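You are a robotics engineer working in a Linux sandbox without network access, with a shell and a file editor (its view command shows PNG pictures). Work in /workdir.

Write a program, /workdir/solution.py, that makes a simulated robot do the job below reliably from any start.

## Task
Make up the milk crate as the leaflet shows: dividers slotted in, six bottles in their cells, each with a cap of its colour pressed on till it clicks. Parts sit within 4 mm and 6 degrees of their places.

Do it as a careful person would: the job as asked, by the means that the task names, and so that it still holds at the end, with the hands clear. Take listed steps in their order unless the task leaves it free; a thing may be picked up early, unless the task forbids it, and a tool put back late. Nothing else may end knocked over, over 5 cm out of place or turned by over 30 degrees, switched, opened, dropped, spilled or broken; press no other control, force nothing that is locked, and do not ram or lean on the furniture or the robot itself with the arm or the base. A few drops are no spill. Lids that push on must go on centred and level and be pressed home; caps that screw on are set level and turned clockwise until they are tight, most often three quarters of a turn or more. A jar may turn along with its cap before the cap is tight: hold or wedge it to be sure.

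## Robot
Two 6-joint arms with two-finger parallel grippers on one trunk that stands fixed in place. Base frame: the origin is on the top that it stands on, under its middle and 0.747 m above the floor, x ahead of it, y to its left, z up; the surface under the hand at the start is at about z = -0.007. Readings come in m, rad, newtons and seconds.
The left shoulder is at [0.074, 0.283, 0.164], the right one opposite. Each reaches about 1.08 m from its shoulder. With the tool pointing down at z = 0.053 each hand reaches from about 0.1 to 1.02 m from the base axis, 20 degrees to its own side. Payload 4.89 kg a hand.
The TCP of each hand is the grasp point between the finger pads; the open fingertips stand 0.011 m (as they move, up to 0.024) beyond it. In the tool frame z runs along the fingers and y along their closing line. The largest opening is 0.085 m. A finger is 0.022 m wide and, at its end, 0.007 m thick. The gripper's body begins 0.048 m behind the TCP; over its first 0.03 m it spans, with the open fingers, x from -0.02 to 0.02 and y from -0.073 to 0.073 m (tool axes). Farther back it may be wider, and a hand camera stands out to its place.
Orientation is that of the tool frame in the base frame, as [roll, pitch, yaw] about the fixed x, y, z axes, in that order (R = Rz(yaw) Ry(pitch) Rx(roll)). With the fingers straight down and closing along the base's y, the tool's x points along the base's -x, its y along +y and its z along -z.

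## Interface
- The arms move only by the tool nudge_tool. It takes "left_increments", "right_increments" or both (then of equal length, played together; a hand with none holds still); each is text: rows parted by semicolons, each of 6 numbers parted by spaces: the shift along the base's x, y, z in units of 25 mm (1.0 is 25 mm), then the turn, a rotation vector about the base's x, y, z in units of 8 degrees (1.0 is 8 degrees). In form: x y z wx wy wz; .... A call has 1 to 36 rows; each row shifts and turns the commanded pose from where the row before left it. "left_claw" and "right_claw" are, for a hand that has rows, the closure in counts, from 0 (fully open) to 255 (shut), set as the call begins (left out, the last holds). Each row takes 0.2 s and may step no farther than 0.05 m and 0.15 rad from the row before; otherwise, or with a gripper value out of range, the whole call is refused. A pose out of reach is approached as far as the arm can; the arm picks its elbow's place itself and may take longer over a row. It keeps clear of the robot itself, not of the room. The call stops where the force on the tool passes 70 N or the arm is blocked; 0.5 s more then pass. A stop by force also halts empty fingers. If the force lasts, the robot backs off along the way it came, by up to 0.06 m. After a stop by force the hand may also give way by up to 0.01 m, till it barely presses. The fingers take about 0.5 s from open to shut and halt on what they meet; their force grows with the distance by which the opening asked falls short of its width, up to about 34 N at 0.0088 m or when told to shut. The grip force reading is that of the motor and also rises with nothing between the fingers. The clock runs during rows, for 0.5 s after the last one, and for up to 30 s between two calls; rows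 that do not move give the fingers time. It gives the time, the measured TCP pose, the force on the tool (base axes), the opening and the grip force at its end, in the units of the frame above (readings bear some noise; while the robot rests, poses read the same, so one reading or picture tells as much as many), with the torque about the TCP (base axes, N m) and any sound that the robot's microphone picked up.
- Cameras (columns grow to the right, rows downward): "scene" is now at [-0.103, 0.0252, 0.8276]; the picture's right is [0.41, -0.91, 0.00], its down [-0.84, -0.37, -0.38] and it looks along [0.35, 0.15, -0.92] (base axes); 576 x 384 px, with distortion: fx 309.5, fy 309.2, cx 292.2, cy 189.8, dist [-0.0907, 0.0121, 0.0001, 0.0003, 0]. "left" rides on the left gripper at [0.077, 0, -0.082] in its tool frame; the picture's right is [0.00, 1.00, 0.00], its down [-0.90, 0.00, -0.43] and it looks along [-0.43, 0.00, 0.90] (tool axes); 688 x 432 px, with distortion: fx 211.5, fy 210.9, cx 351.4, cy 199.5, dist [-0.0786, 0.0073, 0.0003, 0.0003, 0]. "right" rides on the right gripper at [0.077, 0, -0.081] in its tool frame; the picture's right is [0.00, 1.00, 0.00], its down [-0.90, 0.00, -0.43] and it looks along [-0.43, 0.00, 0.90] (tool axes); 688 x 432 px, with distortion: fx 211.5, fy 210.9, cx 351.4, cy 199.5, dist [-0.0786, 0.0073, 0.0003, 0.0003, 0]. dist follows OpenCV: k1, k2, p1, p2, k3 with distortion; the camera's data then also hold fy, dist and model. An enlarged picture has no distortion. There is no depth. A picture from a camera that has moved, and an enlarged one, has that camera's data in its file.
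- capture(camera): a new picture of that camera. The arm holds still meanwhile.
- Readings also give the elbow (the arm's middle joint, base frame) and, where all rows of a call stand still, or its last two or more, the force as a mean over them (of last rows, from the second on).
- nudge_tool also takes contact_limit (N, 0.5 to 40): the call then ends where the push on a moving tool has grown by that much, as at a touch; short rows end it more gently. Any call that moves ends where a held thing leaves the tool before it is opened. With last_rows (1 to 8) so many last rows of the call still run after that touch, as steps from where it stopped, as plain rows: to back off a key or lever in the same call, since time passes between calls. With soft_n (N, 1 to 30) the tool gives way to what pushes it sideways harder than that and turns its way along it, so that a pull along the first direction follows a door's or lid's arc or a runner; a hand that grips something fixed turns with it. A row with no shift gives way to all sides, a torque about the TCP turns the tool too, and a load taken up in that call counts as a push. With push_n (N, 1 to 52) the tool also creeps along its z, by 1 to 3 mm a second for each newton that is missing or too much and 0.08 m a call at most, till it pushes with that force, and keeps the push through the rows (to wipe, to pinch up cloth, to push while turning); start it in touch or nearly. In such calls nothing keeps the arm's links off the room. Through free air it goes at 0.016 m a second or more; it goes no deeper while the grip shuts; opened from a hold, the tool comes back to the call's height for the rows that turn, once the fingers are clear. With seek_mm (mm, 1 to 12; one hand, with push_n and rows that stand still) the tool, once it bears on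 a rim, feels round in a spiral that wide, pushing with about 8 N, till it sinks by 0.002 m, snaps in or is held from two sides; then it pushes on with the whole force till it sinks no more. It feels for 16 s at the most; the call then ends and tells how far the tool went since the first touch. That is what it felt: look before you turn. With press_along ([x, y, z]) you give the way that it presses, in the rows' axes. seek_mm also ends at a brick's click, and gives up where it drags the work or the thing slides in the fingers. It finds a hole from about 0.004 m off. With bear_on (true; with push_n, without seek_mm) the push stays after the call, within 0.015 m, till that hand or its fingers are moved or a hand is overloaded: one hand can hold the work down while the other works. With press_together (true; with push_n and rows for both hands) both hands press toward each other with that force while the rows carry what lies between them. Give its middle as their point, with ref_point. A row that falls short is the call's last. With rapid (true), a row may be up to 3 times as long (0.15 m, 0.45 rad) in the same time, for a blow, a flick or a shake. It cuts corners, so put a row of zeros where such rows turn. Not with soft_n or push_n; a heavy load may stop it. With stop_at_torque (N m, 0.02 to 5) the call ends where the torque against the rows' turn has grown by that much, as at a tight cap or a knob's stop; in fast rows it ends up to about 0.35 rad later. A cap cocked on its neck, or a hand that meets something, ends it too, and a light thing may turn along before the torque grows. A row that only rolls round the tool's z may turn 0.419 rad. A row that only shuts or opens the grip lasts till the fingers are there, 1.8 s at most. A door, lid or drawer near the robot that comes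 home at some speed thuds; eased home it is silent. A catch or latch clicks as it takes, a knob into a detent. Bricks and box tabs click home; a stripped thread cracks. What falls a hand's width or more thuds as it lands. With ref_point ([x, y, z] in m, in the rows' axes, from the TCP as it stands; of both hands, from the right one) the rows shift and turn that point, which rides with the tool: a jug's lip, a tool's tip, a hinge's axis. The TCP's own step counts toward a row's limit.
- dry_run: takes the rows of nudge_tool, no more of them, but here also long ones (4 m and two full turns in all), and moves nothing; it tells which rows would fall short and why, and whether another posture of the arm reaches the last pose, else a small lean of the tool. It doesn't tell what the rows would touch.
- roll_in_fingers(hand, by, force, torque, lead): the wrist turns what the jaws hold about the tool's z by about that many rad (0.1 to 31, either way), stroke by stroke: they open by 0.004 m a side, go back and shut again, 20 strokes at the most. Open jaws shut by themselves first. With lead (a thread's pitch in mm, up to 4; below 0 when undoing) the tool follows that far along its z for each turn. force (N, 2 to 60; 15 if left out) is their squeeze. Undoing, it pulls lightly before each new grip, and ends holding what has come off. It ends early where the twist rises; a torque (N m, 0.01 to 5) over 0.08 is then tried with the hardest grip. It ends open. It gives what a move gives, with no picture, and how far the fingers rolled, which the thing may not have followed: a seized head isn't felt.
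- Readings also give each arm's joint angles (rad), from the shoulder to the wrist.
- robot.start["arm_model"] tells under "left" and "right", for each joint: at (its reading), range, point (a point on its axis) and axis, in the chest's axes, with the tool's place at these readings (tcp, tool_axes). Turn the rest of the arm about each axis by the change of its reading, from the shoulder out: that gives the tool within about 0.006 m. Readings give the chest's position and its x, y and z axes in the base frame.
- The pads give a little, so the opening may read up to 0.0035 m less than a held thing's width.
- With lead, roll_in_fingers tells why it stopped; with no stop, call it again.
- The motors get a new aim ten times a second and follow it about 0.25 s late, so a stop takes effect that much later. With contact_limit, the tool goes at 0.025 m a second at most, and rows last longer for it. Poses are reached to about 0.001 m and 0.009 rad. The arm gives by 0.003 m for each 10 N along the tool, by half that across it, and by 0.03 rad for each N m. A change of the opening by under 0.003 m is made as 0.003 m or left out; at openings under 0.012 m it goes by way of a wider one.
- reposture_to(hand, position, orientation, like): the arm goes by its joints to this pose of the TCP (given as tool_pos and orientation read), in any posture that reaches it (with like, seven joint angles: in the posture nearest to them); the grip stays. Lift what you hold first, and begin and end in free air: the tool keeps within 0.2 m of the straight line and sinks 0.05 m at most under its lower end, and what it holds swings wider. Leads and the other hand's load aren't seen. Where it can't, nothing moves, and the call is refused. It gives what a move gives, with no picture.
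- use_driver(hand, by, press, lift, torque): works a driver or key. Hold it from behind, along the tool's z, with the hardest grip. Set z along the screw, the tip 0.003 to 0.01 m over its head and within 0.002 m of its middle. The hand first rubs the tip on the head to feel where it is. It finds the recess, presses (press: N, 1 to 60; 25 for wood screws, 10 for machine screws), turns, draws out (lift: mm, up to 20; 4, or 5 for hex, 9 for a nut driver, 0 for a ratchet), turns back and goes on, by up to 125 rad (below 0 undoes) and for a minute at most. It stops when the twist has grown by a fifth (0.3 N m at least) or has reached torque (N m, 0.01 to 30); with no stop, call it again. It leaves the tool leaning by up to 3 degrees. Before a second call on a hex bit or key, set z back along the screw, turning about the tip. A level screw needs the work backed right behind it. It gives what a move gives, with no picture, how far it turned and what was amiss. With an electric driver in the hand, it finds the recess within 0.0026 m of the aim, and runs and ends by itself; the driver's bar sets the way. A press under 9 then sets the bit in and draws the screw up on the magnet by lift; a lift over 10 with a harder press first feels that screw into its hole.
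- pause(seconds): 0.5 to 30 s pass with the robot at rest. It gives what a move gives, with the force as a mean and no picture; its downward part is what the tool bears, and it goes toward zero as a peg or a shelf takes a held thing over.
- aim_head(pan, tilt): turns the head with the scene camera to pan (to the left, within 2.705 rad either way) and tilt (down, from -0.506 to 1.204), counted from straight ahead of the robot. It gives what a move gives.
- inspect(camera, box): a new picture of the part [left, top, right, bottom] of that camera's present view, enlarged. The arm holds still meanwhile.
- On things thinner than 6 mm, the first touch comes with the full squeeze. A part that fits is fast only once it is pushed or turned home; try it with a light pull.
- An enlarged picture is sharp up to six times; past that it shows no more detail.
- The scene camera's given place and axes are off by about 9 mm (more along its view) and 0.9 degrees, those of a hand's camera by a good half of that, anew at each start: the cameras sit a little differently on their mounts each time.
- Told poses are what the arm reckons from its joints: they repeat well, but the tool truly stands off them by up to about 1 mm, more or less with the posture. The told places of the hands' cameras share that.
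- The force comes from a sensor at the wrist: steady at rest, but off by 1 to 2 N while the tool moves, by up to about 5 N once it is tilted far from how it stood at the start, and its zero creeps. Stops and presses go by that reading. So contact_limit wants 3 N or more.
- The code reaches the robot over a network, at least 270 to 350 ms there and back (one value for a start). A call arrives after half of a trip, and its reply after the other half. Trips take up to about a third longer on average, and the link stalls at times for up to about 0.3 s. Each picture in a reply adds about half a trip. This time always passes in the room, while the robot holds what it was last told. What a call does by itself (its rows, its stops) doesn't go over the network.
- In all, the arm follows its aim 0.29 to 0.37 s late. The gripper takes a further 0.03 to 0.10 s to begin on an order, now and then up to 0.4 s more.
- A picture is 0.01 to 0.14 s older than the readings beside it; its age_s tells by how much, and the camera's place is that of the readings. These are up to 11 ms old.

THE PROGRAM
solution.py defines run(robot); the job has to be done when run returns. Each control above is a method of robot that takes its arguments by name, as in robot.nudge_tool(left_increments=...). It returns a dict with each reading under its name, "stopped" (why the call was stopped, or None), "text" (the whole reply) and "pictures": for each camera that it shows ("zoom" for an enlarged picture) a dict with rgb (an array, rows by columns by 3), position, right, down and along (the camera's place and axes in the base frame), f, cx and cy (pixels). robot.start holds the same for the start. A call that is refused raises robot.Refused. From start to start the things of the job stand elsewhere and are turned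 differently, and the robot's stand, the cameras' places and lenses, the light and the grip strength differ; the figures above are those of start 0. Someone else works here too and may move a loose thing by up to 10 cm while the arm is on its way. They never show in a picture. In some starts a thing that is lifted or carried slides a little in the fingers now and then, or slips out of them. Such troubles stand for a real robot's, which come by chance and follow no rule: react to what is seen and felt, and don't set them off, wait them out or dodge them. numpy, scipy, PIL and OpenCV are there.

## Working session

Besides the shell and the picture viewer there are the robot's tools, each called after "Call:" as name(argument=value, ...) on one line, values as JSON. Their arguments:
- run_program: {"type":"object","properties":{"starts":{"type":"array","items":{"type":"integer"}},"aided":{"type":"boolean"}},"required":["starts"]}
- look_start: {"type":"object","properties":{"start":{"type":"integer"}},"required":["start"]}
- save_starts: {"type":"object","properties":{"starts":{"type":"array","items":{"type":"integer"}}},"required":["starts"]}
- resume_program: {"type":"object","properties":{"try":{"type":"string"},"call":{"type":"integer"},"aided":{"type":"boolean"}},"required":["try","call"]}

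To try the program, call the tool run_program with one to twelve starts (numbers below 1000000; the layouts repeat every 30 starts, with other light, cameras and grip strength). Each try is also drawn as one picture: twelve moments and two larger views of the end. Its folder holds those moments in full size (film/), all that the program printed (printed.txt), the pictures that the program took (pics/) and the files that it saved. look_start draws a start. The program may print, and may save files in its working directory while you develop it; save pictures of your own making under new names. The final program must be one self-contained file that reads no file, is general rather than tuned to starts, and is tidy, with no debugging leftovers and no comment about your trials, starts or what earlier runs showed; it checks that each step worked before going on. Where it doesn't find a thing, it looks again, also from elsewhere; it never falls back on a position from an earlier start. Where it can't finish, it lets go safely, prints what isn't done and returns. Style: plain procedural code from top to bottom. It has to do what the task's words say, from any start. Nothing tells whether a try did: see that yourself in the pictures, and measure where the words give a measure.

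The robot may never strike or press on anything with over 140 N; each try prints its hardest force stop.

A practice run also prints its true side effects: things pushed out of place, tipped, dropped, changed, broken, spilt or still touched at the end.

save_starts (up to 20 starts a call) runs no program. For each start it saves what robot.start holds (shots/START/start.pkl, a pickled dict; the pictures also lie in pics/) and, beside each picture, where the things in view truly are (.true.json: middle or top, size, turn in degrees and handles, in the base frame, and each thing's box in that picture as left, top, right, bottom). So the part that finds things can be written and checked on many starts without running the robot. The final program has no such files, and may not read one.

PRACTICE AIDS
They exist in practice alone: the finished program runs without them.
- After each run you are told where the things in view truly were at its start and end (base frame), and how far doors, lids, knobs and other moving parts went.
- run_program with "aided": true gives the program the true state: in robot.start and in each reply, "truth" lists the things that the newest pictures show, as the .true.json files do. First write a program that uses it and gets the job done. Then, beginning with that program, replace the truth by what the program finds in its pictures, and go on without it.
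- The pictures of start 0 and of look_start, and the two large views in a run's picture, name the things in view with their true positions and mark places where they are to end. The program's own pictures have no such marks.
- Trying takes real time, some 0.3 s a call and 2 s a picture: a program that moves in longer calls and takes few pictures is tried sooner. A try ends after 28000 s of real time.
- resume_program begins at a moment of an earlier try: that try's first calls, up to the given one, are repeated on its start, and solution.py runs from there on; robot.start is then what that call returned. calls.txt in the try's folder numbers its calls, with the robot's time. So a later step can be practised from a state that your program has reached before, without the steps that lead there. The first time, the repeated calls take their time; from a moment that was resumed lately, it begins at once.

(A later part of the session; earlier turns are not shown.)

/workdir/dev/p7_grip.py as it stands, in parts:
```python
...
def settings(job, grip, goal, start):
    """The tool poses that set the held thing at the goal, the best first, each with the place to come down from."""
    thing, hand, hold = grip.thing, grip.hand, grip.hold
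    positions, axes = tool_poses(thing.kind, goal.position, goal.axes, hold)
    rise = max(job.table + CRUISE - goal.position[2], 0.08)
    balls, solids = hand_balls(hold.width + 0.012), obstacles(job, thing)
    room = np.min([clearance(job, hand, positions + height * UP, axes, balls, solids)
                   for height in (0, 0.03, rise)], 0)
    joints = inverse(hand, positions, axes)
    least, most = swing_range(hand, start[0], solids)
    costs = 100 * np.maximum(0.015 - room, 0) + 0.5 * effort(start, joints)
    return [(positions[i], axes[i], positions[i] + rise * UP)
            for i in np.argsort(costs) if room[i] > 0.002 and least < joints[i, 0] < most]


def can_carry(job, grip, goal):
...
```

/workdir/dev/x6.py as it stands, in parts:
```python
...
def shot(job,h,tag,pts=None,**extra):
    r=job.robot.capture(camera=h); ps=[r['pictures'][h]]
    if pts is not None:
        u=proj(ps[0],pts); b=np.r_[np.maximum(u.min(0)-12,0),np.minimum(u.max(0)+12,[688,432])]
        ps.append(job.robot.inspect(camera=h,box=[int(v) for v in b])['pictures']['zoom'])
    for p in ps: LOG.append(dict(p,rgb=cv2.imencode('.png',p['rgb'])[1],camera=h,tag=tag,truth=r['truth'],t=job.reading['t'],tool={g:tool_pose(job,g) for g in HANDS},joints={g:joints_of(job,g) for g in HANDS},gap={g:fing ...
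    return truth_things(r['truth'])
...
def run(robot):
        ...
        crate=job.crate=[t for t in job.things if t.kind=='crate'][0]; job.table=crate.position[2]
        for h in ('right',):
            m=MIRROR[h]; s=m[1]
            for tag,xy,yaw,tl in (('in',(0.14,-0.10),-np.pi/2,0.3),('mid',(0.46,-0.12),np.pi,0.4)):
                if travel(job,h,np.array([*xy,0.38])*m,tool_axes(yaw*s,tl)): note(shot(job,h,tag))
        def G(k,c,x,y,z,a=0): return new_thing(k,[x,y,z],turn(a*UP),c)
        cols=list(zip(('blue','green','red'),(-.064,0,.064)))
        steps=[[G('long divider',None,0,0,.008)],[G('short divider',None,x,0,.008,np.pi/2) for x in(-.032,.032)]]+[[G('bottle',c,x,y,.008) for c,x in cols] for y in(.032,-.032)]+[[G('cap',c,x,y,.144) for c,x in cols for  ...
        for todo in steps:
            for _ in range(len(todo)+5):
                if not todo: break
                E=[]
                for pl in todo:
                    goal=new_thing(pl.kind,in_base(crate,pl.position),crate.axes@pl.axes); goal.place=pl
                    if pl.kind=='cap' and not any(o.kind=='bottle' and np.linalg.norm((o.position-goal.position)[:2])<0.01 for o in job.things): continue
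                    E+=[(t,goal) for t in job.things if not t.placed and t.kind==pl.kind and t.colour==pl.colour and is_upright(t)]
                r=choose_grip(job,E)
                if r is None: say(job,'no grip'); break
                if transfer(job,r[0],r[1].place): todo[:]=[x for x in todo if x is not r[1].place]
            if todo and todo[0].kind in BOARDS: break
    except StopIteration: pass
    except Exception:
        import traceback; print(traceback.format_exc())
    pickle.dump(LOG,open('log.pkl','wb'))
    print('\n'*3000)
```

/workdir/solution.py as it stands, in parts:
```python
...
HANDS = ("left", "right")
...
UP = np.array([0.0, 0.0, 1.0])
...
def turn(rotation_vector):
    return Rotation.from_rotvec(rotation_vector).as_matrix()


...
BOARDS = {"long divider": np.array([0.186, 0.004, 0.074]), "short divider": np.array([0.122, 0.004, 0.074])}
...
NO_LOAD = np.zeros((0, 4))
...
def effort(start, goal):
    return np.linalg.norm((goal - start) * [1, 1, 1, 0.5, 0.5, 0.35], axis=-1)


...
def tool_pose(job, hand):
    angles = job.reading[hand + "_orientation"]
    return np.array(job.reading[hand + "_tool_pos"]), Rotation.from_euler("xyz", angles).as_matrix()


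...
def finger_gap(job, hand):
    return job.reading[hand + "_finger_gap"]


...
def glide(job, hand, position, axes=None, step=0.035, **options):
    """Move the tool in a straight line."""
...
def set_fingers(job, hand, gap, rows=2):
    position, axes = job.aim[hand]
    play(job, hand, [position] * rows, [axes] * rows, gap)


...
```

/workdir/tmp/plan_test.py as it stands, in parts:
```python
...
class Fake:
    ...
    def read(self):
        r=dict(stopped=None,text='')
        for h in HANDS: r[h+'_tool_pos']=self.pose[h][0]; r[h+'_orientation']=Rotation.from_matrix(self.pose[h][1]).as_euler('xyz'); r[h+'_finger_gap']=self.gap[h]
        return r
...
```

Call:
resume_program(try="014_start7", call=141, aided=true)

```text
start 7: the program ran to its end; ended at 244 s after 9 calls; force stops 0; side effects: none; picture: runs/019_start7/film.png
truly, at the start (base frame, m): milk crate middle [0.246, -0.028, 0.031], turned -170.0 degrees; long divider middle [0.463, -0.289, 0.043], turned -96.0 degrees; short divider middle [0.373, -0.279, 0.043], turned -96.0 degrees; short divider middle [0.418, -0.284, 0.043], turned -96.0 degrees; whole milk bottle middle [0.324, 0.175, 0.071], turned 95.0 degrees; whole milk bottle middle [0.122, 0.106, 0.071], turned 128.0 degrees; semi-skimmed milk bottle middle [0.255, 0.263, 0.071], turned -105.0 degrees; semi-skimmed milk bottle middle [0.435, 0.1, 0.071], turned 154.0 degrees; skimmed milk bottle middle [0.437, -0.057, 0.071], turned -113.0 degrees; skimmed milk bottle middle [0.136, 0.215, 0.071], turned -48.0 degrees; blue bottle cap middle [0.379, -0.442, 0.005], turned 94.0 degrees; green bottle cap middle [0.289, -0.467, 0.005], turned -174.0 degrees; green bottle cap middle [0.4, -0.143, 0.005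], turned 115.0 degrees; red bottle cap middle [0.279, -0.265, 0.005], turned 167.0 degrees; red bottle cap middle [0.322, -0.15, 0.005], turned -172.0 degrees; leaflet middle [0.612, -0.1, 0.131], turned -88.0 degrees
truly, at the end (base frame, m): milk crate middle [0.246, -0.028, 0.031], turned -170.0 degrees; long divider middle [0.245, -0.028, 0.043], turned 10.0 degrees; short divider middle [0.214, -0.033, 0.043], turned -84.0 degrees; short divider middle [0.278, -0.022, 0.043], turned -80.0 degrees; whole milk bottle middle [0.324, 0.175, 0.071], turned 95.0 degrees; whole milk bottle middle [0.316, -0.048, 0.079], turned 100.0 degrees; semi-skimmed milk bottle middle [0.255, 0.263, 0.071], turned -105.0 degrees; semi-skimmed milk bottle middle [0.246, -0.058, 0.079], turned 115.0 degrees; skimmed milk bottle middle [0.437, -0.057, 0.071], turned -113.0 degrees; skimmed milk bottle middle [0.187, -0.07, 0.079], turned -65.0 degrees; blue bottle cap middle [0.379, -0.442, 0.005], turned 94.0 degrees; blue bottle cap middle [0.182, -0.485, 0.005], turned -80.0 degrees; green bottle cap middle [0.289, -0.467, 0.005], turned -174.0 degrees; green bottle cap middle [0.4, -0.143, 0.005], turned 115.0 degrees; red bottle cap middle [0.279, -0.265, 0.005], turned 167.0 degrees; red bottle cap middle [0.322, -0.15, 0.005], turned -172.0 degrees
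stop 234.1 [0.2519, -0.059, 0.1534] [-0.4, -0.5, -1.4] [0.08, -0.06, 0.02] 0.036 None [('short di', [0.214, -0.033, 0.043], -80.0, 0), ('short di', [0.278, -0.022, 0.043], -80.0, 0), ('semi-ski', [0.251, -0.06, 0.08], 115.0, 1)]
stop 234.1 [0.2519, -0.059, 0.1534] [-0.4, -0.5, -1.4] [0.08, -0.06, 0.02] 0.036 None [('short di', [0.214, -0.033, 0.043], -80.0, 0), ('short di', [0.278, -0.022, 0.043], -80.0, 0), ('semi-ski', [0.251, -0.06, 0.08], 115.0, 1)]
stop 234.1 [0.2519, -0.059, 0.1534] [-0.4, -0.5, -1.4] [0.08, -0.06, 0.02] 0.036 None [('short di', [0.214, -0.033, 0.043], -80.0, 0), ('short di', [0.278, -0.022, 0.043], -80.0, 0), ('semi-ski', [0.251, -0.06, 0.08], 115.0, 1)]
pressed 237.5 [0.2519, -0.0592, 0.1533] [-1.0, 0.5, 2.6] [0.02, -0.04, 0.02] 0.036 None [('short di', [0.214, -0.033, 0.043], -80.0, 0), ('short di', [0.278, -0.022, 0.043], -80.0, 0), ('semi-ski', [0.251, -0.06, 0.079], 115.0, 1)]
open 240.3 [0.2519, -0.0594, 0.1535] [-0.2, -0.5, 0.0] [0.07, -0.03, 0.02] 0.0487 None [('short di', [0.214, -0.033, 0.043], -84.0, 0), ('short di', [0.278, -0.022, 0.043], -80.0, 1), ('semi-ski', [0.246, -0.058, 0.079], 115.0, 0)]
up 242.9 [0.2513, -0.0596, 0.2116] [-0.3, -0.1, -0.7] [0.02, -0.06, 0.02] 0.0487 None [('short di', [0.214, -0.033, 0.043], -84.0, 0), ('short di', [0.278, -0.022, 0.043], -80.0, 1), ('semi-ski', [0.246, -0.058, 0.079], 115.0, 0)]
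```

```bash
cd /workdir && cat > dev/x8.py <<'E'
def run(robot):
    job=SimpleNamespace(robot=robot,reading=robot.start,heard='',table=-0.005,things=[],load={h:NO_LOAD for h in HANDS})
    job.aim={h:tool_pose(job,h) for h in HANDS}
    h=min(HANDS,key=lambda h:finger_gap(job,h)); p0,A=job.aim[h]
    def tell(tag):
        r=robot.capture(camera=h)
        b=[t for t in r['truth'] if 'bottle' in t['name'] and np.linalg.norm((t['centre']-p0)[:2])<0.05][0]
        print(tag,job.reading['t'],job.reading[h+'_force'],job.reading[h+'_finger_gap'],(A.T@(b['centre']-p0)*1000).round(1),b['yaw'],b['tilt'],[t['yaw'] for t in r['truth'] if 'short' in t['name']])
        return np.r_[b['centre'][:2],p0[2]]
    glide(job,h,p0+0.003*UP,step=0.001); tell('raised')
    set_fingers(job,h,0.048); b=tell('open')
    for tl in (0,0.02,-0.02,0.035,-0.035,0):
        glide(job,h,b,A,gap=0.06); set_fingers(job,h,0,3); glide(job,h,b+0.005*UP); B=turn(tl*A[:,0])@A; q=p0+(A[:,2]-B[:,2])*0.11
        glide(job,h,q+0.005*UP,B); glide(job,h,q-0.003*UP,step=0.002,contact_limit=5); tell('set %.3f'%tl)
        set_fingers(job,h,0.048); tell('  open'); b=tell('  open')
E
cat dev/p[0-4]*.py dev/p7*.py dev/x8.py > solution.py
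```

```text
(no output)
```

Call:
resume_program(try="014_start3", call=97, aided=true)

```text
start 3: the program ran to its end; ended at 225 s after 58 calls; force stops 0; side effects: none; picture: runs/020_start3/film.png
truly, at the start (base frame, m): milk crate middle [0.248, 0.038, 0.025], turned 93.0 degrees; long divider middle [0.436, -0.188, 0.037], turned -75.0 degrees; short divider middle [0.349, -0.211, 0.037], turned -75.0 degrees; short divider middle [0.393, -0.2, 0.037], turned -75.0 degrees; whole milk bottle middle [0.267, 0.367, 0.065], turned 8.0 degrees; whole milk bottle middle [0.409, 0.091, 0.065], turned -154.0 degrees; semi-skimmed milk bottle middle [0.064, 0.15, 0.065], turned 166.0 degrees; semi-skimmed milk bottle middle [0.428, 0.401, 0.065], turned 113.0 degrees; skimmed milk bottle middle [0.282, 0.242, 0.065], turned -44.0 degrees; skimmed milk bottle middle [0.378, 0.279, 0.065], turned -129.0 degrees; blue bottle cap middle [0.27, -0.227, -0.001], turned -40.0 degrees; blue bottle cap middle [0.309, -0.417, -0.001], turned -159.0 degrees; green bottle cap middle [0.167, -0.236, -0.001], turned 2.0 degrees; green bottle cap middle [0.315, -0.338, -0.001], turned 85.0 degrees; red bottle cap middle [0.457, -0.055, -0.001], turned -174.0 degrees; red bottle cap middle [0.163, -0.139, -0.001], turned 97.0 degrees
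truly, at the end (base frame, m): milk crate middle [0.249, 0.037, 0.025], turned 93.0 degrees; long divider middle [0.249, 0.038, 0.037], turned -87.0 degrees; short divider middle [0.251, 0.006, 0.037], turned -12.0 degrees; short divider middle [0.247, 0.07, 0.037], turned -177.0 degrees; whole milk bottle middle [0.221, -0.028, 0.073], turned -77.0 degrees; whole milk bottle middle [0.409, 0.091, 0.065], turned -154.0 degrees; semi-skimmed milk bottle middle [0.064, 0.15, 0.065], turned 166.0 degrees; semi-skimmed milk bottle middle [0.428, 0.401, 0.065], turned 113.0 degrees; skimmed milk bottle middle [0.282, 0.242, 0.065], turned -44.0 degrees; skimmed milk bottle middle [0.378, 0.279, 0.065], turned -129.0 degrees; blue bottle cap middle [0.27, -0.227, -0.001], turned -40.0 degrees; blue bottle cap middle [0.309, -0.417, -0.001], turned -159.0 degrees; green bottle cap middle [0.167, -0.236, -0.001], turned 2.0 degrees; green bottle cap middle [0.315, -0.338, -0.001], turned 85.0 degrees; red bottle cap middle [0.457, -0.055, -0.001], turned -174.0 degrees; red bottle cap middle [0.163, -0.139, -0.001], turned 97.0 degrees
raised 158.4 [0.0, 0.3, -1.9] 0.036 [ 1.2  0.7 70.5] -76.0 0 [3.0, -177.0]
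open 160.2 [0.6, 0.5, 0.7] 0.049 [ 0.9  8.9 73.5] -76.0 2 [-12.0, -177.0]
set 0.000 168.6 [0.1, 0.0, -1.5] 0.036 [ 0.3  0.9 74.5] -76.0 1 [-12.0, -177.0]
  open 170.8 [-0.1, 0.2, 0.0] 0.0482 [ 0.5  1.9 74.5] -76.0 0 [-12.0, -177.0]
  open 170.8 [-0.1, 0.2, 0.0] 0.0482 [ 0.5  1.9 74.5] -76.0 0 [-12.0, -177.0]
set 0.020 179.7 [0.5, 0.1, 1.1] 0.036 [-0.5  2.1 73.5] -76.0 1 [-12.0, -177.0]
  open 181.8 [0.5, 0.1, 0.8] 0.0482 [ 1.  -0.3 74.5] -76.0 0 [-12.0, -177.0]
  open 181.8 [0.5, 0.1, 0.8] 0.0482 [ 1.  -0.3 74.5] -76.0 0 [-12.0, -177.0]
set -0.020 190.5 [0.3, 0.2, 0.9] 0.036 [ 0.1 -0.1 74.5] -77.0 1 [-12.0, -177.0]
  open 192.5 [0.7, 0.6, 0.6] 0.0482 [ 0.5  1.9 74.5] -77.0 0 [-12.0, -177.0]
  open 192.5 [0.7, 0.6, 0.6] 0.0482 [ 0.5  1.9 74.5] -77.0 0 [-12.0, -177.0]
set 0.035 200.8 [0.1, -0.1, 0.7] 0.0356 [-0.5  2.1 73.5] -77.0 2 [-12.0, -177.0]
  open 202.8 [1.1, 0.1, 0.3] 0.0482 [ 0.1 -0.1 74.5] -77.0 0 [-12.0, -177.0]
  open 202.8 [1.1, 0.1, 0.3] 0.0482 [ 0.1 -0.1 74.5] -77.0 0 [-12.0, -177.0]
set -0.035 211.5 [0.7, 0.4, -1.1] 0.0356 [ 0.  -0.1 73.5] -77.0 2 [-12.0, -177.0]
  open 213.6 [0.5, 0.5, 0.2] 0.0482 [ 0.7  2.8 74.5] -77.0 0 [-12.0, -177.0]
  open 213.6 [0.5, 0.5, 0.2] 0.0482 [ 0.7  2.8 74.5] -77.0 0 [-12.0, -177.0]
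set 0.000 221.8 [0.8, 0.5, -1.4] 0.036 [ 0.3  0.9 74.5] -77.0 0 [-12.0, -177.0]
  open 224.0 [0.5, 0.2, 0.7] 0.0482 [ 0.3  0.9 74.5] -77.0 0 [-12.0, -177.0]
  open 224.0 [0.5, 0.2, 0.7] 0.0482 [ 0.3  0.9 74.5] -77.0 0 [-12.0, -177.0]
```

```bash
cd /workdir
grep -H LOST runs/01[123]*/printed.txt | cut -c1-200
python3 - <<'E'
s=open('dev/p7_grip.py').read()
s=s.replace("""    costs = 100 * np.maximum(0.015 - room, 0) + 0.5 * effort(start, joints)
""","""    costs = 100 * np.maximum(0.015 - room, 0) + 0.5 * effort(start, joints)
    if thing.kind == "bottle":
        # The fingers open across the crate, where the walls stand firm; the short dividers would swing aside.
        costs += 8 * np.abs(axes[:, :, 1] @ goal.axes[:, 0])
""")
open('dev/p7_grip.py','w').write(s)
s=open('dev/x6.py').read()
s=s.replace("            if todo and todo[0].kind in BOARDS: break\n","")
s=s.replace("        for todo in steps:\n","        for todo in steps:\n            if todo[0].kind=='short divider' and steps[0]: continue\n")
s=s.replace("if pts is not None:\n        u=proj","if pts is not None and ZOOM:\n        u=proj").replace("LOG=[]","LOG=[]; ZOOM=True")
open('dev/x6.py','w').write(s)
E
cat dev/p[0-4]*.py dev/p7*.py dev/x6.py > solution.py; df -h /workdir | tail -1; du -sh runs
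```

```text
/dev/vda        252G  3.7G   78G   5% /
2.3G	runs
```

Call:
run_program(starts=[122,129,133,134,137,139,140,141,142,143,144,145], aided=true)

```text
start 122: the program ran to its end; ended at 596 s after 387 calls; force stops 0; side effects: none; picture: runs/021_start122/film.png
truly, at the start (base frame, m): milk crate middle [0.256, -0.138, 0.024], turned -52.0 degrees; long divider middle [0.529, -0.305, 0.036], turned -94.0 degrees; short divider middle [0.44, -0.299, 0.036], turned -94.0 degrees; short divider middle [0.484, -0.302, 0.036], turned -94.0 degrees; whole milk bottle middle [-0.059, 0.251, 0.064], turned -131.0 degrees; whole milk bottle middle [0.102, -0.172, 0.064], turned -162.0 degrees; semi-skimmed milk bottle middle [0.213, 0.22, 0.064], turned 127.0 degrees; semi-skimmed milk bottle middle [0.057, 0.105, 0.064], turned -144.0 degrees; skimmed milk bottle middle [-0.088, -0.046, 0.064], turned 60.0 degrees; skimmed milk bottle middle [0.247, 0.112, 0.064], turned -117.0 degrees; blue bottle cap middle [0.222, -0.389, -0.002], turned -156.0 degrees; green bottle cap middle [0.404, -0.099, -0.002], turned 45.0 degrees; green bottle cap middle [0.393, -0.46, -0.002], turned 30.0 degrees; red bottle cap middle [0.372, -0.007, -0.002], turned 67.0 degrees; red bottle cap middle [0.314, -0.35, -0.002], turned 129.0 degrees; leaflet middle [0.607, 0.453, 0.124], turned 125.0 degrees
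truly, at the end (base frame, m): milk crate middle [0.256, -0.137, 0.024], turned -52.0 degrees; long divider middle [0.256, -0.138, 0.036], turned -52.0 degrees; short divider middle [0.236, -0.112, 0.036], turned -142.0 degrees; short divider middle [0.276, -0.163, 0.036], turned -142.0 degrees; whole milk bottle middle [0.241, -0.069, 0.072], turned -98.0 degrees; whole milk bottle middle [0.191, -0.108, 0.072], turned -172.0 degrees; semi-skimmed milk bottle middle [0.231, -0.157, 0.072], turned 113.0 degrees; semi-skimmed milk bottle middle [0.281, -0.118, 0.072], turned 158.0 degrees; skimmed milk bottle middle [0.272, -0.208, 0.072], turned -82.0 degrees; skimmed milk bottle middle [0.322, -0.169, 0.072], turned -127.0 degrees; blue bottle cap middle [0.146, -0.313, -0.002], turned 132.0 degrees; blue bottle cap middle [0.222, -0.389, -0.002], turned -156.0 degrees; green bottle cap middle [0.281, -0.118, 0.142], turned 68.0 degrees; green bottle cap middle [0.231, -0.157, 0.142], turned 83.0 degrees; red bottle cap middle [0.322, -0.169, 0.142], turned 67.0 degrees; red bottle cap middle [0.272, -0.208, 0.142], turned -111.0 degrees

start 129: the program ran to its end; ended at 700 s after 411 calls; force stops 0; side effects: none; picture: runs/021_start129/film.png
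truly, at the start (base frame, m): milk crate middle [0.188, -0.066, 0.025], turned -77.0 degrees; long divider middle [0.487, -0.317, 0.037], turned -86.0 degrees; short divider middle [0.397, -0.324, 0.037], turned -86.0 degrees; short divider middle [0.442, -0.321, 0.037], turned -86.0 degrees; whole milk bottle middle [0.351, 0.265, 0.065], turned -79.0 degrees; whole milk bottle middle [0.434, 0.024, 0.065], turned -65.0 degrees; semi-skimmed milk bottle middle [0.178, 0.332, 0.065], turned -101.0 degrees; semi-skimmed milk bottle middle [0.114, 0.115, 0.065], turned -159.0 degrees; skimmed milk bottle middle [0.463, 0.286, 0.065], turned 125.0 degrees; skimmed milk bottle middle [0.387, 0.143, 0.065], turned -26.0 degrees; blue bottle cap middle [0.596, -0.252, -0.001], turned -96.0 degrees; blue bottle cap middle [0.349, -0.197, -0.001], turned 93.0 degrees; green bottle cap middle [0.281, -0.414, -0.001], turned -54.0 degrees; green bottle cap middle [0.161, -0.265, -0.001], turned 163.0 degrees; red bottle cap middle [0.326, 0.006, -0.001], turned 107.0 degrees; red bottle cap middle [0.267, -0.229, -0.001], turned 151.0 degrees
truly, at the end (base frame, m): milk crate middle [0.189, -0.066, 0.025], turned -77.0 degrees; long divider middle [0.189, -0.065, 0.037], turned -77.0 degrees; short divider middle [0.196, -0.097, 0.037], turned 13.0 degrees; short divider middle [0.182, -0.034, 0.037], turned 12.0 degrees; whole milk bottle middle [0.144, -0.01, 0.073], turned -77.0 degrees; whole milk bottle middle [0.206, 0.004, 0.073], turned -62.0 degrees; semi-skimmed milk bottle middle [0.22, -0.058, 0.073], turned 164.0 degrees; semi-skimmed milk bottle middle [0.159, -0.07, 0.073], turned 163.0 degrees; skimmed milk bottle middle [0.173, -0.136, 0.073], turned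 43.0 degrees; skimmed milk bottle middle [0.237, -0.121, 0.073], turned -17.0 degrees; blue bottle cap middle [0.144, -0.01, 0.142], turned 42.0 degrees; blue bottle cap middle [0.206, 0.004, 0.142], turned 133.0 degrees; green bottle cap middle [0.281, -0.414, -0.001], turned -54.0 degrees; green bottle cap middle [0.22, -0.058, 0.142], turned 148.0 degrees; red bottle cap middle [0.237, -0.121, 0.142], turned 88.0 degrees; red bottle cap middle [0.173, -0.136, 0.142], turned 163.0 degrees

start 133: the program ran to its end; ended at 624 s after 402 calls; force stops 0; side effects: none; picture: runs/021_start133/film.png
truly, at the start (base frame, m): milk crate middle [0.368, -0.003, 0.025], turned 28.0 degrees; long divider middle [0.503, -0.199, 0.037], turned -72.0 degrees; short divider middle [0.418, -0.227, 0.037], turned -72.0 degrees; short divider middle [0.461, -0.213, 0.037], turned -72.0 degrees; whole milk bottle middle [-0.007, 0.189, 0.065], turned -155.0 degrees; whole milk bottle middle [0.184, -0.072, 0.065], turned -98.0 degrees; semi-skimmed milk bottle middle [0.198, 0.31, 0.065], turned 115.0 degrees; semi-skimmed milk bottle middle [0.457, 0.316, 0.065], turned 30.0 degrees; skimmed milk bottle middle [0.258, 0.186, 0.065], turned 155.0 degrees; skimmed milk bottle middle [0.362, 0.169, 0.065], turned -28.0 degrees; blue bottle cap middle [0.079, -0.222, -0.001], turned 69.0 degrees; blue bottle cap middle [0.313, -0.28, -0.001], turned -55.0 degrees; green bottle cap middle [0.237, -0.212, -0.001], turned 74.0 degrees; red bottle cap middle [0.187, 0.121, -0.001], turned 163.0 degrees; red bottle cap middle [0.482, -0.379, -0.001], turned -18.0 degrees; leaflet middle [0.627, 0.034, 0.125], turned -76.0 degrees
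truly, at the end (base frame, m): milk crate middle [0.368, -0.003, 0.025], turned 28.0 degrees; long divider middle [0.368, -0.003, 0.037], turned 28.0 degrees; short divider middle [0.34, -0.018, 0.037], turned -62.0 degrees; whole milk bottle middle [0.297, -0.004, 0.073], turned 163.0 degrees; whole milk bottle middle [0.326, -0.062, 0.073], turned -107.0 degrees; semi-skimmed milk bottle middle [0.353, 0.025, 0.073], turned 178.0 degrees; semi-skimmed milk bottle middle [0.382, -0.031, 0.073], turned 58.0 degrees; blue bottle cap middle [0.297, -0.004, 0.142], turned 118.0 degrees; blue bottle cap middle [0.326, -0.062, 0.142], turned -32.0 degrees; green bottle cap middle [0.169, -0.38, -0.001], turned 119.0 degrees; red bottle cap middle [0.44, -0.002, 0.142], turned -54.0 degrees; divider rack middle [0.46, -0.213, 0.004], turned -72.0 degrees

start 134: the program ran to its end; ended at 614 s after 377 calls; force stops 0; side effects: none; picture: runs/021_start134/film.png
truly, at the start (base frame, m): milk crate middle [0.327, 0.053, 0.023], turned -100.0 degrees; long divider middle [0.411, -0.205, 0.035], turned -119.0 degrees; short divider middle [0.332, -0.162, 0.035], turned -119.0 degrees; short divider middle [0.372, -0.184, 0.035], turned -119.0 degrees; whole milk bottle middle [0.156, 0.276, 0.063], turned 129.0 degrees; whole milk bottle middle [0.579, 0.308, 0.063], turned 112.0 degrees; semi-skimmed milk bottle middle [0.243, 0.354, 0.063], turned 10.0 degrees; semi-skimmed milk bottle middle [0.439, 0.499, 0.063], turned -43.0 degrees; skimmed milk bottle middle [0.304, 0.494, 0.063], turned 138.0 degrees; skimmed milk bottle middle [0.417, 0.273, 0.063], turned 127.0 degrees; blue bottle cap middle [0.418, -0.349, -0.003], turned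 -43.0 degrees; blue bottle cap middle [0.437, -0.011, -0.003], turned -157.0 degrees; green bottle cap middle [0.162, -0.22, -0.003], turned 63.0 degrees; green bottle cap middle [0.163, -0.301, -0.003], turned 2.0 degrees; red bottle cap middle [0.18, 0.1, -0.003], turned -48.0 degrees; red bottle cap middle [0.235, -0.088, -0.003], turned -174.0 degrees
truly, at the end (base frame, m): milk crate middle [0.327, 0.053, 0.023], turned -100.0 degrees; long divider middle [0.327, 0.053, 0.035], turned -100.0 degrees; short divider middle [0.333, 0.084, 0.035], turned -10.0 degrees; short divider middle [0.322, 0.022, 0.035], turned 170.0 degrees; whole milk bottle middle [0.369, 0.11, 0.071], turned 155.0 degrees; whole milk bottle middle [0.307, 0.122, 0.071], turned 155.0 degrees; semi-skimmed milk bottle middle [0.36, 0.047, 0.071], turned -9.0 degrees; semi-skimmed milk bottle middle [0.295, 0.059, 0.071], turned -100.0 degrees; skimmed milk bottle middle [0.285, -0.005, 0.071], turned 51.0 degrees; skimmed milk bottle middle [0.347, -0.015, 0.071], turned 125.0 degrees; blue bottle cap middle [0.369, 0.11, 0.14], turned -40.0 degrees; blue bottle cap middle [0.307, 0.122, 0.14], turned 170.0 degrees; green bottle cap middle [0.36, 0.047, 0.14], turned 95.0 degrees; green bottle cap middle [0.295, 0.059, 0.14], turned 50.0 degrees; red bottle cap middle [0.347, -0.015, 0.14], turned -40.0 degrees; red bottle cap middle [0.285, -0.005, 0.14], turned -146.0 degrees

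start 137: the program ran to its end; ended at 617 s after 379 calls; force stops 0; side effects: none; picture: runs/021_start137/film.png
truly, at the start (base frame, m): milk crate middle [0.322, 0.034, 0.033], turned -93.0 degrees; long divider middle [0.453, -0.21, 0.045], turned -97.0 degrees; short divider middle [0.363, -0.199, 0.045], turned -97.0 degrees; short divider middle [0.408, -0.205, 0.045], turned -97.0 degrees; whole milk bottle middle [0.534, 0.222, 0.073], turned -171.0 degrees; whole milk bottle middle [0.132, 0.209, 0.073], turned -24.0 degrees; semi-skimmed milk bottle middle [0.473, 0.388, 0.073], turned 141.0 degrees; semi-skimmed milk bottle middle [0.28, 0.283, 0.073], turned 83.0 degrees; skimmed milk bottle middle [0.219, 0.507, 0.073], turned -153.0 degrees; skimmed milk bottle middle [0.403, 0.189, 0.073], turned -160.0 degrees; blue bottle cap middle [0.445, 0.051, 0.007], turned 51.0 degrees; blue bottle cap middle [0.217, -0.213, 0.007], turned 43.0 degrees; green bottle cap middle [0.137, -0.04, 0.007], turned -83.0 degrees; green bottle cap middle [0.304, -0.332, 0.007], turned 156.0 degrees; red bottle cap middle [0.163, 0.085, 0.007], turned 31.0 degrees; red bottle cap middle [0.296, -0.132, 0.007], turned -46.0 degrees
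truly, at the end (base frame, m): milk crate middle [0.323, 0.033, 0.033], turned -93.0 degrees; long divider middle [0.323, 0.034, 0.045], turned -93.0 degrees; short divider middle [0.324, 0.065, 0.045], turned -3.0 degrees; short divider middle [0.322, 0.002, 0.045], turned 177.0 degrees; whole milk bottle middle [0.295, 0.098, 0.081], turned -108.0 degrees; whole milk bottle middle [0.359, 0.095, 0.081], turned -48.0 degrees; semi-skimmed milk bottle middle [0.292, 0.035, 0.081], turned 87.0 degrees; semi-skimmed milk bottle middle [0.354, 0.032, 0.081], turned 72.0 degrees; skimmed milk bottle middle [0.351, -0.034, 0.081], turned 12.0 degrees; skimmed milk bottle middle [0.289, -0.029, 0.081], turned -168.0 degrees; blue bottle cap middle [0.295, 0.098, 0.15], turned 87.0 degrees; blue bottle cap middle [0.359, 0.095, 0.15], turned 87.0 degrees; green bottle cap middle [0.292, 0.035, 0.15], turned 12.0 degrees; green bottle cap middle [0.354, 0.032, 0.15], turned 102.0 degrees; red bottle cap middle [0.351, -0.034, 0.15], turned -3.0 degrees; red bottle cap middle [0.289, -0.029, 0.15], turned -93.0 degrees

start 139: the program ran to its end; ended at 627 s after 385 calls; force stops 0; side effects: none; picture: runs/021_start139/film.png
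truly, at the start (base frame, m): milk crate middle [0.285, -0.018, 0.032], turned -99.0 degrees; long divider middle [0.411, -0.228, 0.044], turned -90.0 degrees; short divider middle [0.321, -0.229, 0.044], turned -90.0 degrees; short divider middle [0.366, -0.228, 0.044], turned -90.0 degrees; whole milk bottle middle [0.378, 0.325, 0.072], turned -54.0 degrees; whole milk bottle middle [0.157, 0.06, 0.072], turned 146.0 degrees; semi-skimmed milk bottle middle [0.23, 0.223, 0.072], turned 30.0 degrees; semi-skimmed milk bottle middle [0.392, 0.451, 0.072], turned -80.0 degrees; skimmed milk bottle middle [0.331, 0.187, 0.072], turned 18.0 degrees; skimmed milk bottle middle [0.209, 0.392, 0.072], turned -88.0 degrees; blue bottle cap middle [0.406, 0.034, 0.006], turned 174.0 degrees; blue bottle cap middle [0.121, -0.033, 0.006], turned -6.0 degrees; green bottle cap middle [0.277, -0.444, 0.006], turned -144.0 degrees; green bottle cap middle [0.395, -0.393, 0.006], turned -6.0 degrees; red bottle cap middle [0.161, -0.212, 0.006], turned -144.0 degrees; red bottle cap middle [0.247, -0.291, 0.006], turned -124.0 degrees
truly, at the end (base frame, m): milk crate middle [0.285, -0.018, 0.032], turned -99.0 degrees; long divider middle [0.285, -0.018, 0.044], turned -99.0 degrees; short divider middle [0.29, 0.013, 0.044], turned -9.0 degrees; short divider middle [0.28, -0.049, 0.044], turned 171.0 degrees; whole milk bottle middle [0.262, 0.05, 0.08], turned -24.0 degrees; whole milk bottle middle [0.328, 0.04, 0.08], turned 104.0 degrees; semi-skimmed milk bottle middle [0.318, -0.022, 0.08], turned 6.0 degrees; semi-skimmed milk bottle middle [0.254, -0.013, 0.08], turned -159.0 degrees; skimmed milk bottle middle [0.244, -0.076, 0.08], turned 6.0 degrees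; skimmed milk bottle middle [0.307, -0.088, 0.08], turned -54.0 degrees; blue bottle cap middle [0.328, 0.04, 0.149], turned 156.0 degrees; blue bottle cap middle [0.262, 0.05, 0.149], turned 6.0 degrees; green bottle cap middle [0.254, -0.013, 0.149], turned -130.0 degrees; green bottle cap middle [0.318, -0.022, 0.149], turned 50.0 degrees; red bottle cap middle [0.307, -0.088, 0.149], turned -99.0 degrees; red bottle cap middle [0.244, -0.076, 0.149], turned 171.0 degrees

start 140: the program ran to its end; ended at 641 s after 404 calls; force stops 0; side effects: none; picture: runs/021_start140/film.png
truly, at the start (base frame, m): milk crate middle [0.297, 0.033, 0.024], turned -2.0 degrees; long divider middle [0.395, -0.235, 0.036], turned -91.0 degrees; short divider middle [0.305, -0.234, 0.036], turned -91.0 degrees; short divider middle [0.35, -0.235, 0.036], turned -91.0 degrees; whole milk bottle middle [0.239, 0.226, 0.064], turned -30.0 degrees; whole milk bottle middle [0.265, 0.325, 0.064], turned 95.0 degrees; semi-skimmed milk bottle middle [0.142, 0.197, 0.064], turned -48.0 degrees; semi-skimmed milk bottle middle [0.392, 0.392, 0.064], turned -106.0 degrees; skimmed milk bottle middle [0.53, 0.257, 0.064], turned 41.0 degrees; skimmed milk bottle middle [0.432, 0.168, 0.064], turned -127.0 degrees; blue bottle cap middle [0.215, -0.083, -0.002], turned 54.0 degrees; blue bottle cap middle [0.212, -0.195, -0.002], turned -81.0 degrees; green bottle cap middle [0.503, -0.403, -0.002], turned 175.0 degrees; green bottle cap middle [0.402, -0.402, -0.002], turned 144.0 degrees; red bottle cap middle [0.447, -0.062, -0.002], turned 151.0 degrees; red bottle cap middle [0.333, -0.101, -0.002], turned 38.0 degrees
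truly, at the end (base frame, m): milk crate middle [0.298, 0.033, 0.024], turned -2.0 degrees; long divider middle [0.298, 0.033, 0.036], turned -2.0 degrees; short divider middle [0.267, 0.034, 0.036], turned -92.0 degrees; short divider middle [0.331, 0.033, 0.036], turned -92.0 degrees; whole milk bottle middle [0.233, 0.003, 0.072], turned -47.0 degrees; whole milk bottle middle [0.235, 0.066, 0.072], turned 43.0 degrees; semi-skimmed milk bottle middle [0.299, 0.065, 0.072], turned -62.0 degrees; semi-skimmed milk bottle middle [0.297, 0.001, 0.072], turned -167.0 degrees; skimmed milk bottle middle [0.361, -0.001, 0.072], turned -47.0 degrees; skimmed milk bottle middle [0.364, 0.062, 0.072], turned -122.0 degrees; blue bottle cap middle [0.233, 0.003, 0.141], turned 103.0 degrees; blue bottle cap middle [0.235, 0.066, 0.141], turned -62.0 degrees; green bottle cap middle [0.299, 0.065, 0.141], turned -122.0 degrees; green bottle cap middle [0.297, 0.001, 0.141], turned -107.0 degrees; red bottle cap middle [0.361, -0.001, 0.141], turned 149.0 degrees; red bottle cap middle [0.364, 0.062, 0.141], turned 103.0 degrees

start 141: the program ran to its end; ended at 663 s after 401 calls; force stops 0; side effects: none; picture: runs/021_start141/film.png
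truly, at the start (base frame, m): milk crate middle [0.29, 0.092, 0.024], turned -81.0 degrees; long divider middle [0.426, -0.161, 0.036], turned -76.0 degrees; short divider middle [0.339, -0.182, 0.036], turned -76.0 degrees; short divider middle [0.383, -0.171, 0.036], turned -76.0 degrees; whole milk bottle middle [0.154, 0.005, 0.064], turned 173.0 degrees; whole milk bottle middle [-0.044, 0.268, 0.064], turned 115.0 degrees; semi-skimmed milk bottle middle [0.225, 0.367, 0.064], turned 102.0 degrees; semi-skimmed milk bottle middle [0.187, 0.487, 0.064], turned 163.0 degrees; skimmed milk bottle middle [0.073, 0.085, 0.064], turned 133.0 degrees; skimmed milk bottle middle [0.215, 0.289, 0.064], turned 97.0 degrees; blue bottle cap middle [0.446, -0.299, -0.002], turned 78.0 degrees; green bottle cap middle [0.325, -0.065, -0.002], turned -25.0 degrees; green bottle cap middle [0.25, -0.319, -0.002], turned 82.0 degrees; red bottle cap middle [0.24, -0.08, -0.002], turned -127.0 degrees; red bottle cap middle [0.09, -0.143, -0.002], turned -127.0 degrees; leaflet middle [0.573, 0.064, 0.124], turned -77.0 degrees
truly, at the end (base frame, m): milk crate middle [0.291, 0.093, 0.024], turned -81.0 degrees; long divider middle [0.291, 0.092, 0.036], turned -81.0 degrees; short divider middle [0.296, 0.06, 0.036], turned 9.0 degrees; short divider middle [0.286, 0.124, 0.036], turned 9.0 degrees; whole milk bottle middle [0.251, 0.15, 0.072], turned 158.0 degrees; whole milk bottle middle [0.311, 0.16, 0.072], turned 84.0 degrees; semi-skimmed milk bottle middle [0.261, 0.088, 0.072], turned 84.0 degrees; semi-skimmed milk bottle middle [0.324, 0.096, 0.072], turned -51.0 degrees; skimmed milk bottle middle [0.27, 0.025, 0.072], turned 114.0 degrees; skimmed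 milk bottle middle [0.333, 0.034, 0.072], turned 84.0 degrees; blue bottle cap middle [0.251, 0.15, 0.141], turned 54.0 degrees; blue bottle cap middle [0.311, 0.16, 0.141], turned -156.0 degrees; green bottle cap middle [0.324, 0.096, 0.141], turned 24.0 degrees; green bottle cap middle [0.261, 0.088, 0.141], turned 113.0 degrees; red bottle cap middle [0.333, 0.034, 0.141], turned -97.0 degrees; red bottle cap middle [0.27, 0.025, 0.141], turned -140.0 degrees

start 142: the program ran to its end; ended at 641 s after 402 calls; force stops 0; side effects: none; picture: runs/021_start142/film.png
truly, at the start (base frame, m): milk crate middle [0.396, 0.17, 0.03], turned -177.0 degrees; long divider middle [0.426, -0.164, 0.042], turned -106.0 degrees; short divider middle [0.339, -0.139, 0.042], turned -106.0 degrees; short divider middle [0.382, -0.151, 0.042], turned -106.0 degrees; whole milk bottle middle [0.141, 0.028, 0.07], turned -99.0 degrees; semi-skimmed milk bottle middle [0.198, 0.574, 0.07], turned 115.0 degrees; semi-skimmed milk bottle middle [0.468, 0.344, 0.07], turned 149.0 degrees; skimmed milk bottle middle [0.325, 0.349, 0.07], turned -137.0 degrees; skimmed milk bottle middle [0.458, 0.029, 0.07], turned 63.0 degrees; blue bottle cap middle [0.097, -0.167, 0.004], turned 143.0 degrees; blue bottle cap middle [0.367, 0.047, 0.004], turned 69.0 degrees; green bottle cap middle [0.222, -0.268, 0.004], turned -57.0 degrees; green bottle cap middle [0.238, 0.069, 0.004], turned -157.0 degrees; red bottle cap middle [0.186, 0.182, 0.004], turned 7.0 degrees; red bottle cap middle [0.348, -0.027, 0.004], turned 74.0 degrees; leaflet middle [0.615, 0.075, 0.13], turned -89.0 degrees
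truly, at the end (base frame, m): milk crate middle [0.396, 0.17, 0.03], turned -177.0 degrees; long divider middle [0.396, 0.17, 0.042], turned 3.0 degrees; short divider middle [0.364, 0.169, 0.042], turned -87.0 degrees; short divider middle [0.428, 0.172, 0.042], turned -87.0 degrees; whole milk bottle middle [0.462, 0.141, 0.078], turned 63.0 degrees; whole milk bottle middle [0.458, 0.206, 0.078], turned -72.0 degrees; semi-skimmed milk bottle middle [0.398, 0.138, 0.078], turned 3.0 degrees; semi-skimmed milk bottle middle [0.394, 0.202, 0.078], turned 123.0 degrees; skimmed milk bottle middle [0.33, 0.199, 0.078], turned -162.0 degrees; skimmed milk bottle middle [0.334, 0.135, 0.078], turned 78.0 degrees; blue bottle cap middle [0.458, 0.206, 0.147], turned -177.0 degrees; blue bottle cap middle [0.462, 0.141, 0.147], turned 123.0 degrees; green bottle cap middle [0.394, 0.202, 0.147], turned 18.0 degrees; green bottle cap middle [0.398, 0.138, 0.147], turned -147.0 degrees; red bottle cap middle [0.334, 0.135, 0.147], turned 18.0 degrees; red bottle cap middle [0.33, 0.199, 0.147], turned 93.0 degrees

start 143: the program ran to its end; ended at 561 s after 361 calls; force stops 0; side effects: none; picture: runs/021_start143/film.png
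truly, at the start (base frame, m): milk crate middle [0.394, -0.035, 0.024], turned 97.0 degrees; long divider middle [0.46, -0.296, 0.036], turned -100.0 degrees; short divider middle [0.371, -0.281, 0.036], turned -100.0 degrees; short divider middle [0.416, -0.289, 0.036], turned -100.0 degrees; whole milk bottle middle [0.541, 0.322, 0.064], turned 89.0 degrees; whole milk bottle middle [0.219, 0.22, 0.064], turned -133.0 degrees; semi-skimmed milk bottle middle [0.325, 0.431, 0.064], turned 46.0 degrees; semi-skimmed milk bottle middle [0.477, 0.174, 0.064], turned 23.0 degrees; skimmed milk bottle middle [0.388, 0.152, 0.064], turned -172.0 degrees; skimmed milk bottle middle [0.261, 0.339, 0.064], turned 108.0 degrees; blue bottle cap middle [0.236, -0.103, -0.002], turned -171.0 degrees; blue bottle cap middle [0.148, -0.016, -0.002], turned -54.0 degrees; green bottle cap middle [0.065, -0.148, -0.002], turned -119.0 degrees; red bottle cap middle [0.241, 0.049, -0.002], turned -17.0 degrees; red bottle cap middle [0.171, -0.229, -0.002], turned -180.0 degrees; leaflet middle [0.622, -0.019, 0.124], turned -93.0 degrees
truly, at the end (base frame, m): milk crate middle [0.394, -0.035, 0.024], turned 97.0 degrees; long divider middle [0.394, -0.035, 0.036], turned -83.0 degrees; short divider middle [0.391, -0.003, 0.036], turned 7.0 degrees; short divider middle [0.398, -0.066, 0.036], turned 7.0 degrees; whole milk bottle middle [0.37, -0.102, 0.072], turned 37.0 degrees; whole milk bottle middle [0.434, -0.095, 0.072], turned -143.0 degrees; semi-skimmed milk bottle middle [0.427, -0.03, 0.072], turned -22.0 degrees; semi-skimmed milk bottle middle [0.363, -0.038, 0.072], turned 7.0 degrees; skimmed milk bottle middle [0.418, 0.033, 0.072], turned 157.0 degrees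; skimmed milk bottle middle [0.355, 0.025, 0.072], turned 22.0 degrees; blue bottle cap middle [0.37, -0.102, 0.141], turned -158.0 degrees; blue bottle cap middle [0.434, -0.095, 0.143], turned -7.0 degrees; green bottle cap middle [0.427, -0.03, 0.141], turned 22.0 degrees; green bottle cap middle [0.363, -0.038, 0.143], turned -68.0 degrees; red bottle cap middle [0.418, 0.033, 0.141], turned -11.0 degrees; red bottle cap middle [0.355, 0.025, 0.141], turned 172.0 degrees

start 144: the program ran to its end; ended at 83 s after 61 calls; force stops 0; side effects: dairy long is still touched; picture: runs/021_start144/film.png
truly, at the start (base frame, m): milk crate middle [0.385, 0.083, 0.025], turned -94.0 degrees; long divider middle [0.33, -0.179, 0.037], turned -101.0 degrees; short divider middle [0.242, -0.162, 0.037], turned -101.0 degrees; short divider middle [0.286, -0.17, 0.037], turned -101.0 degrees; whole milk bottle middle [0.25, 0.429, 0.065], turned 18.0 degrees; whole milk bottle middle [0.212, 0.14, 0.065], turned -169.0 degrees; semi-skimmed milk bottle middle [0.285, 0.514, 0.065], turned -89.0 degrees; semi-skimmed milk bottle middle [0.415, 0.418, 0.065], turned 15.0 degrees; skimmed milk bottle middle [0.17, 0.241, 0.065], turned 169.0 degrees; skimmed milk bottle middle [0.32, 0.286, 0.065], turned 167.0 degrees; blue bottle cap middle [0.009, -0.297, -0.001], turned 131.0 degrees; blue bottle cap middle [0.269, -0.057, -0.001], turned -70.0 degrees; green bottle cap middle [0.107, 0.072, -0.001], turned -50.0 degrees; green bottle cap middle [0.081, -0.076, -0.001], turned 83.0 degrees; red bottle cap middle [0.071, -0.218, -0.001], turned 1.0 degrees; red bottle cap middle [0.207, 0.001, -0.001], turned -25.0 degrees
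truly, at the end (base frame, m): milk crate middle [0.385, 0.079, 0.025], turned -94.0 degrees; long divider middle [0.386, 0.079, 0.147], turned -93.0 degrees; short divider middle [0.243, -0.162, 0.037], turned -101.0 degrees; short divider middle [0.288, -0.171, 0.037], turned -101.0 degrees; whole milk bottle middle [0.25, 0.429, 0.065], turned 18.0 degrees; whole milk bottle middle [0.212, 0.14, 0.065], turned -169.0 degrees; semi-skimmed milk bottle middle [0.285, 0.514, 0.065], turned -89.0 degrees; semi-skimmed milk bottle middle [0.415, 0.418, 0.065], turned 15.0 degrees; skimmed milk bottle middle [0.17, 0.241, 0.065], turned 169.0 degrees; skimmed milk bottle middle [0.32, 0.286, 0.065], turned 167.0 degrees; blue bottle cap middle [0.009, -0.297, -0.001], turned 131.0 degrees; blue bottle cap middle [0.269, -0.057, -0.001], turned -70.0 degrees; green bottle cap middle [0.107, 0.072, -0.001], turned -50.0 degrees; green bottle cap middle [0.081, -0.076, -0.001], turned 83.0 degrees; red bottle cap middle [0.071, -0.218, -0.001], turned 1.0 degrees; red bottle cap middle [0.207, 0.001, -0.001], turned -25.0 degrees

start 145: the program ran to its end; ended at 86 s after 61 calls; force stops 0; side effects: dairy long is still touched; picture: runs/021_start145/film.png
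truly, at the start (base frame, m): milk crate middle [0.236, -0.101, 0.03], turned -62.0 degrees; long divider middle [0.486, -0.223, 0.042], turned -57.0 degrees; short divider middle [0.41, -0.272, 0.042], turned -57.0 degrees; short divider middle [0.448, -0.248, 0.042], turned -57.0 degrees; whole milk bottle middle [0.099, 0.064, 0.07], turned 53.0 degrees; whole milk bottle middle [0.035, -0.097, 0.07], turned -49.0 degrees; semi-skimmed milk bottle middle [0.041, 0.144, 0.07], turned -152.0 degrees; semi-skimmed milk bottle middle [-0.055, -0.13, 0.07], turned 149.0 degrees; skimmed milk bottle middle [0.21, 0.27, 0.07], turned 179.0 degrees; skimmed milk bottle middle [0.382, -0.084, 0.07], turned 39.0 degrees; blue bottle cap middle [0.296, 0.061, 0.004], turned -118.0 degrees; blue bottle cap middle [0.222, -0.385, 0.004], turned 27.0 degrees; green bottle cap middle [0.304, -0.329, 0.004], turned 140.0 degrees; green bottle cap middle [0.335, -0.525, 0.004], turned 57.0 degrees; red bottle cap middle [0.107, -0.208, 0.004], turned 133.0 degrees; red bottle cap middle [0.129, -0.289, 0.004], turned -27.0 degrees
truly, at the end (base frame, m): milk crate middle [0.235, -0.097, 0.03], turned -62.0 degrees; long divider middle [0.237, -0.099, 0.153], turned -62.0 degrees; short divider middle [0.411, -0.272, 0.042], turned -57.0 degrees; short divider middle [0.449, -0.248, 0.042], turned -57.0 degrees; whole milk bottle middle [0.099, 0.064, 0.07], turned 53.0 degrees; whole milk bottle middle [0.035, -0.097, 0.07], turned -49.0 degrees; semi-skimmed milk bottle middle [0.041, 0.144, 0.07], turned -152.0 degrees; semi-skimmed milk bottle middle [-0.055, -0.13, 0.07], turned 149.0 degrees; skimmed milk bottle middle [0.21, 0.27, 0.07], turned 179.0 degrees;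 skimmed milk bottle middle [0.382, -0.084, 0.07], turned 39.0 degrees; blue bottle cap middle [0.296, 0.061, 0.004], turned -118.0 degrees; blue bottle cap middle [0.222, -0.385, 0.004], turned 27.0 degrees; green bottle cap middle [0.304, -0.329, 0.004], turned 140.0 degrees; green bottle cap middle [0.335, -0.525, 0.004], turned 57.0 degrees; red bottle cap middle [0.107, -0.208, 0.004], turned 133.0 degrees; red bottle cap middle [0.129, -0.289, 0.004], turned -27.0 degrees
```

```bash
cd /workdir; grep -E 'MOVED|LOST|bad|now|no grip|no way|cannot|failed' runs/021_start*/printed.txt | cut -c10-220; grep -E 'SLIP' runs/021_start*/printed.txt | grep -E 'near' | cut -c10-100 | head -40
```

```text
start142/printed.txt: 465.2 MOVED cap blue [ 0.097 -0.167 -0.003] [ 0.089 -0.108 -0.003] 0 2.0
start142/printed.txt: 470.8 MOVED cap blue [ 0.089 -0.108 -0.003] [ 0.083 -0.07  -0.003] 0 -2.0
start144/printed.txt:  82.9 cannot insert
start145/printed.txt:  85.9 cannot insert
start122/printed.txt: 471.8 near SLIP [ 1.6 -0.7 -2.5] tilt 0 gap 0.0437 F [0.2 0.  0. ] [ 
start129/printed.txt: 458.6 near SLIP [ 0.6 -1.1 -3.2] tilt 0 gap 0.0432 F [-1.   0.  -0.2]
start139/printed.txt: 193.7 near SLIP [ 0.2 -0.1  3.1] tilt 0 gap 0.036 F [ 0.2 -0.2 -1.4] 
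start144/printed.txt:  51.5 near SLIP [0.  0.7 0.3] tilt 3 gap 0.0039 F [ 0.1  0.  -0.2] [0
start144/printed.txt:  59.7 near SLIP [-0.3  1.2  0.3] tilt 4 gap 0.0039 F [-0.4 -0.1  0. ]
start144/printed.txt:  68.0 near SLIP [ 0.1  0.4 -0.4] tilt 5 gap 0.0039 F [-0.4 -0.1  0.4]
start144/printed.txt:  76.9 near SLIP [-0.5  1.3 -0.5] tilt 8 gap 0.0039 F [-0.6 -0.2  0. ]
start145/printed.txt:  53.2 near SLIP [ 1.3  0.6 -0.2] tilt 2 gap 0.0041 F [-0.1 -0.1 -0.3]
start145/printed.txt:  61.8 near SLIP [0.7 1.4 0.2] tilt 3 gap 0.0041 F [ 0.2 -0.3 -0.4] [0
start145/printed.txt:  70.4 near SLIP [ 0.8  1.1 -0.8] tilt 4 gap 0.0041 F [ 0.3 -0.3 -0.2]
start145/printed.txt:  79.6 near SLIP [ 1.1  1.2 -1. ] tilt 7 gap 0.0041 F [ 0.4 -0.1 -0.5]
```

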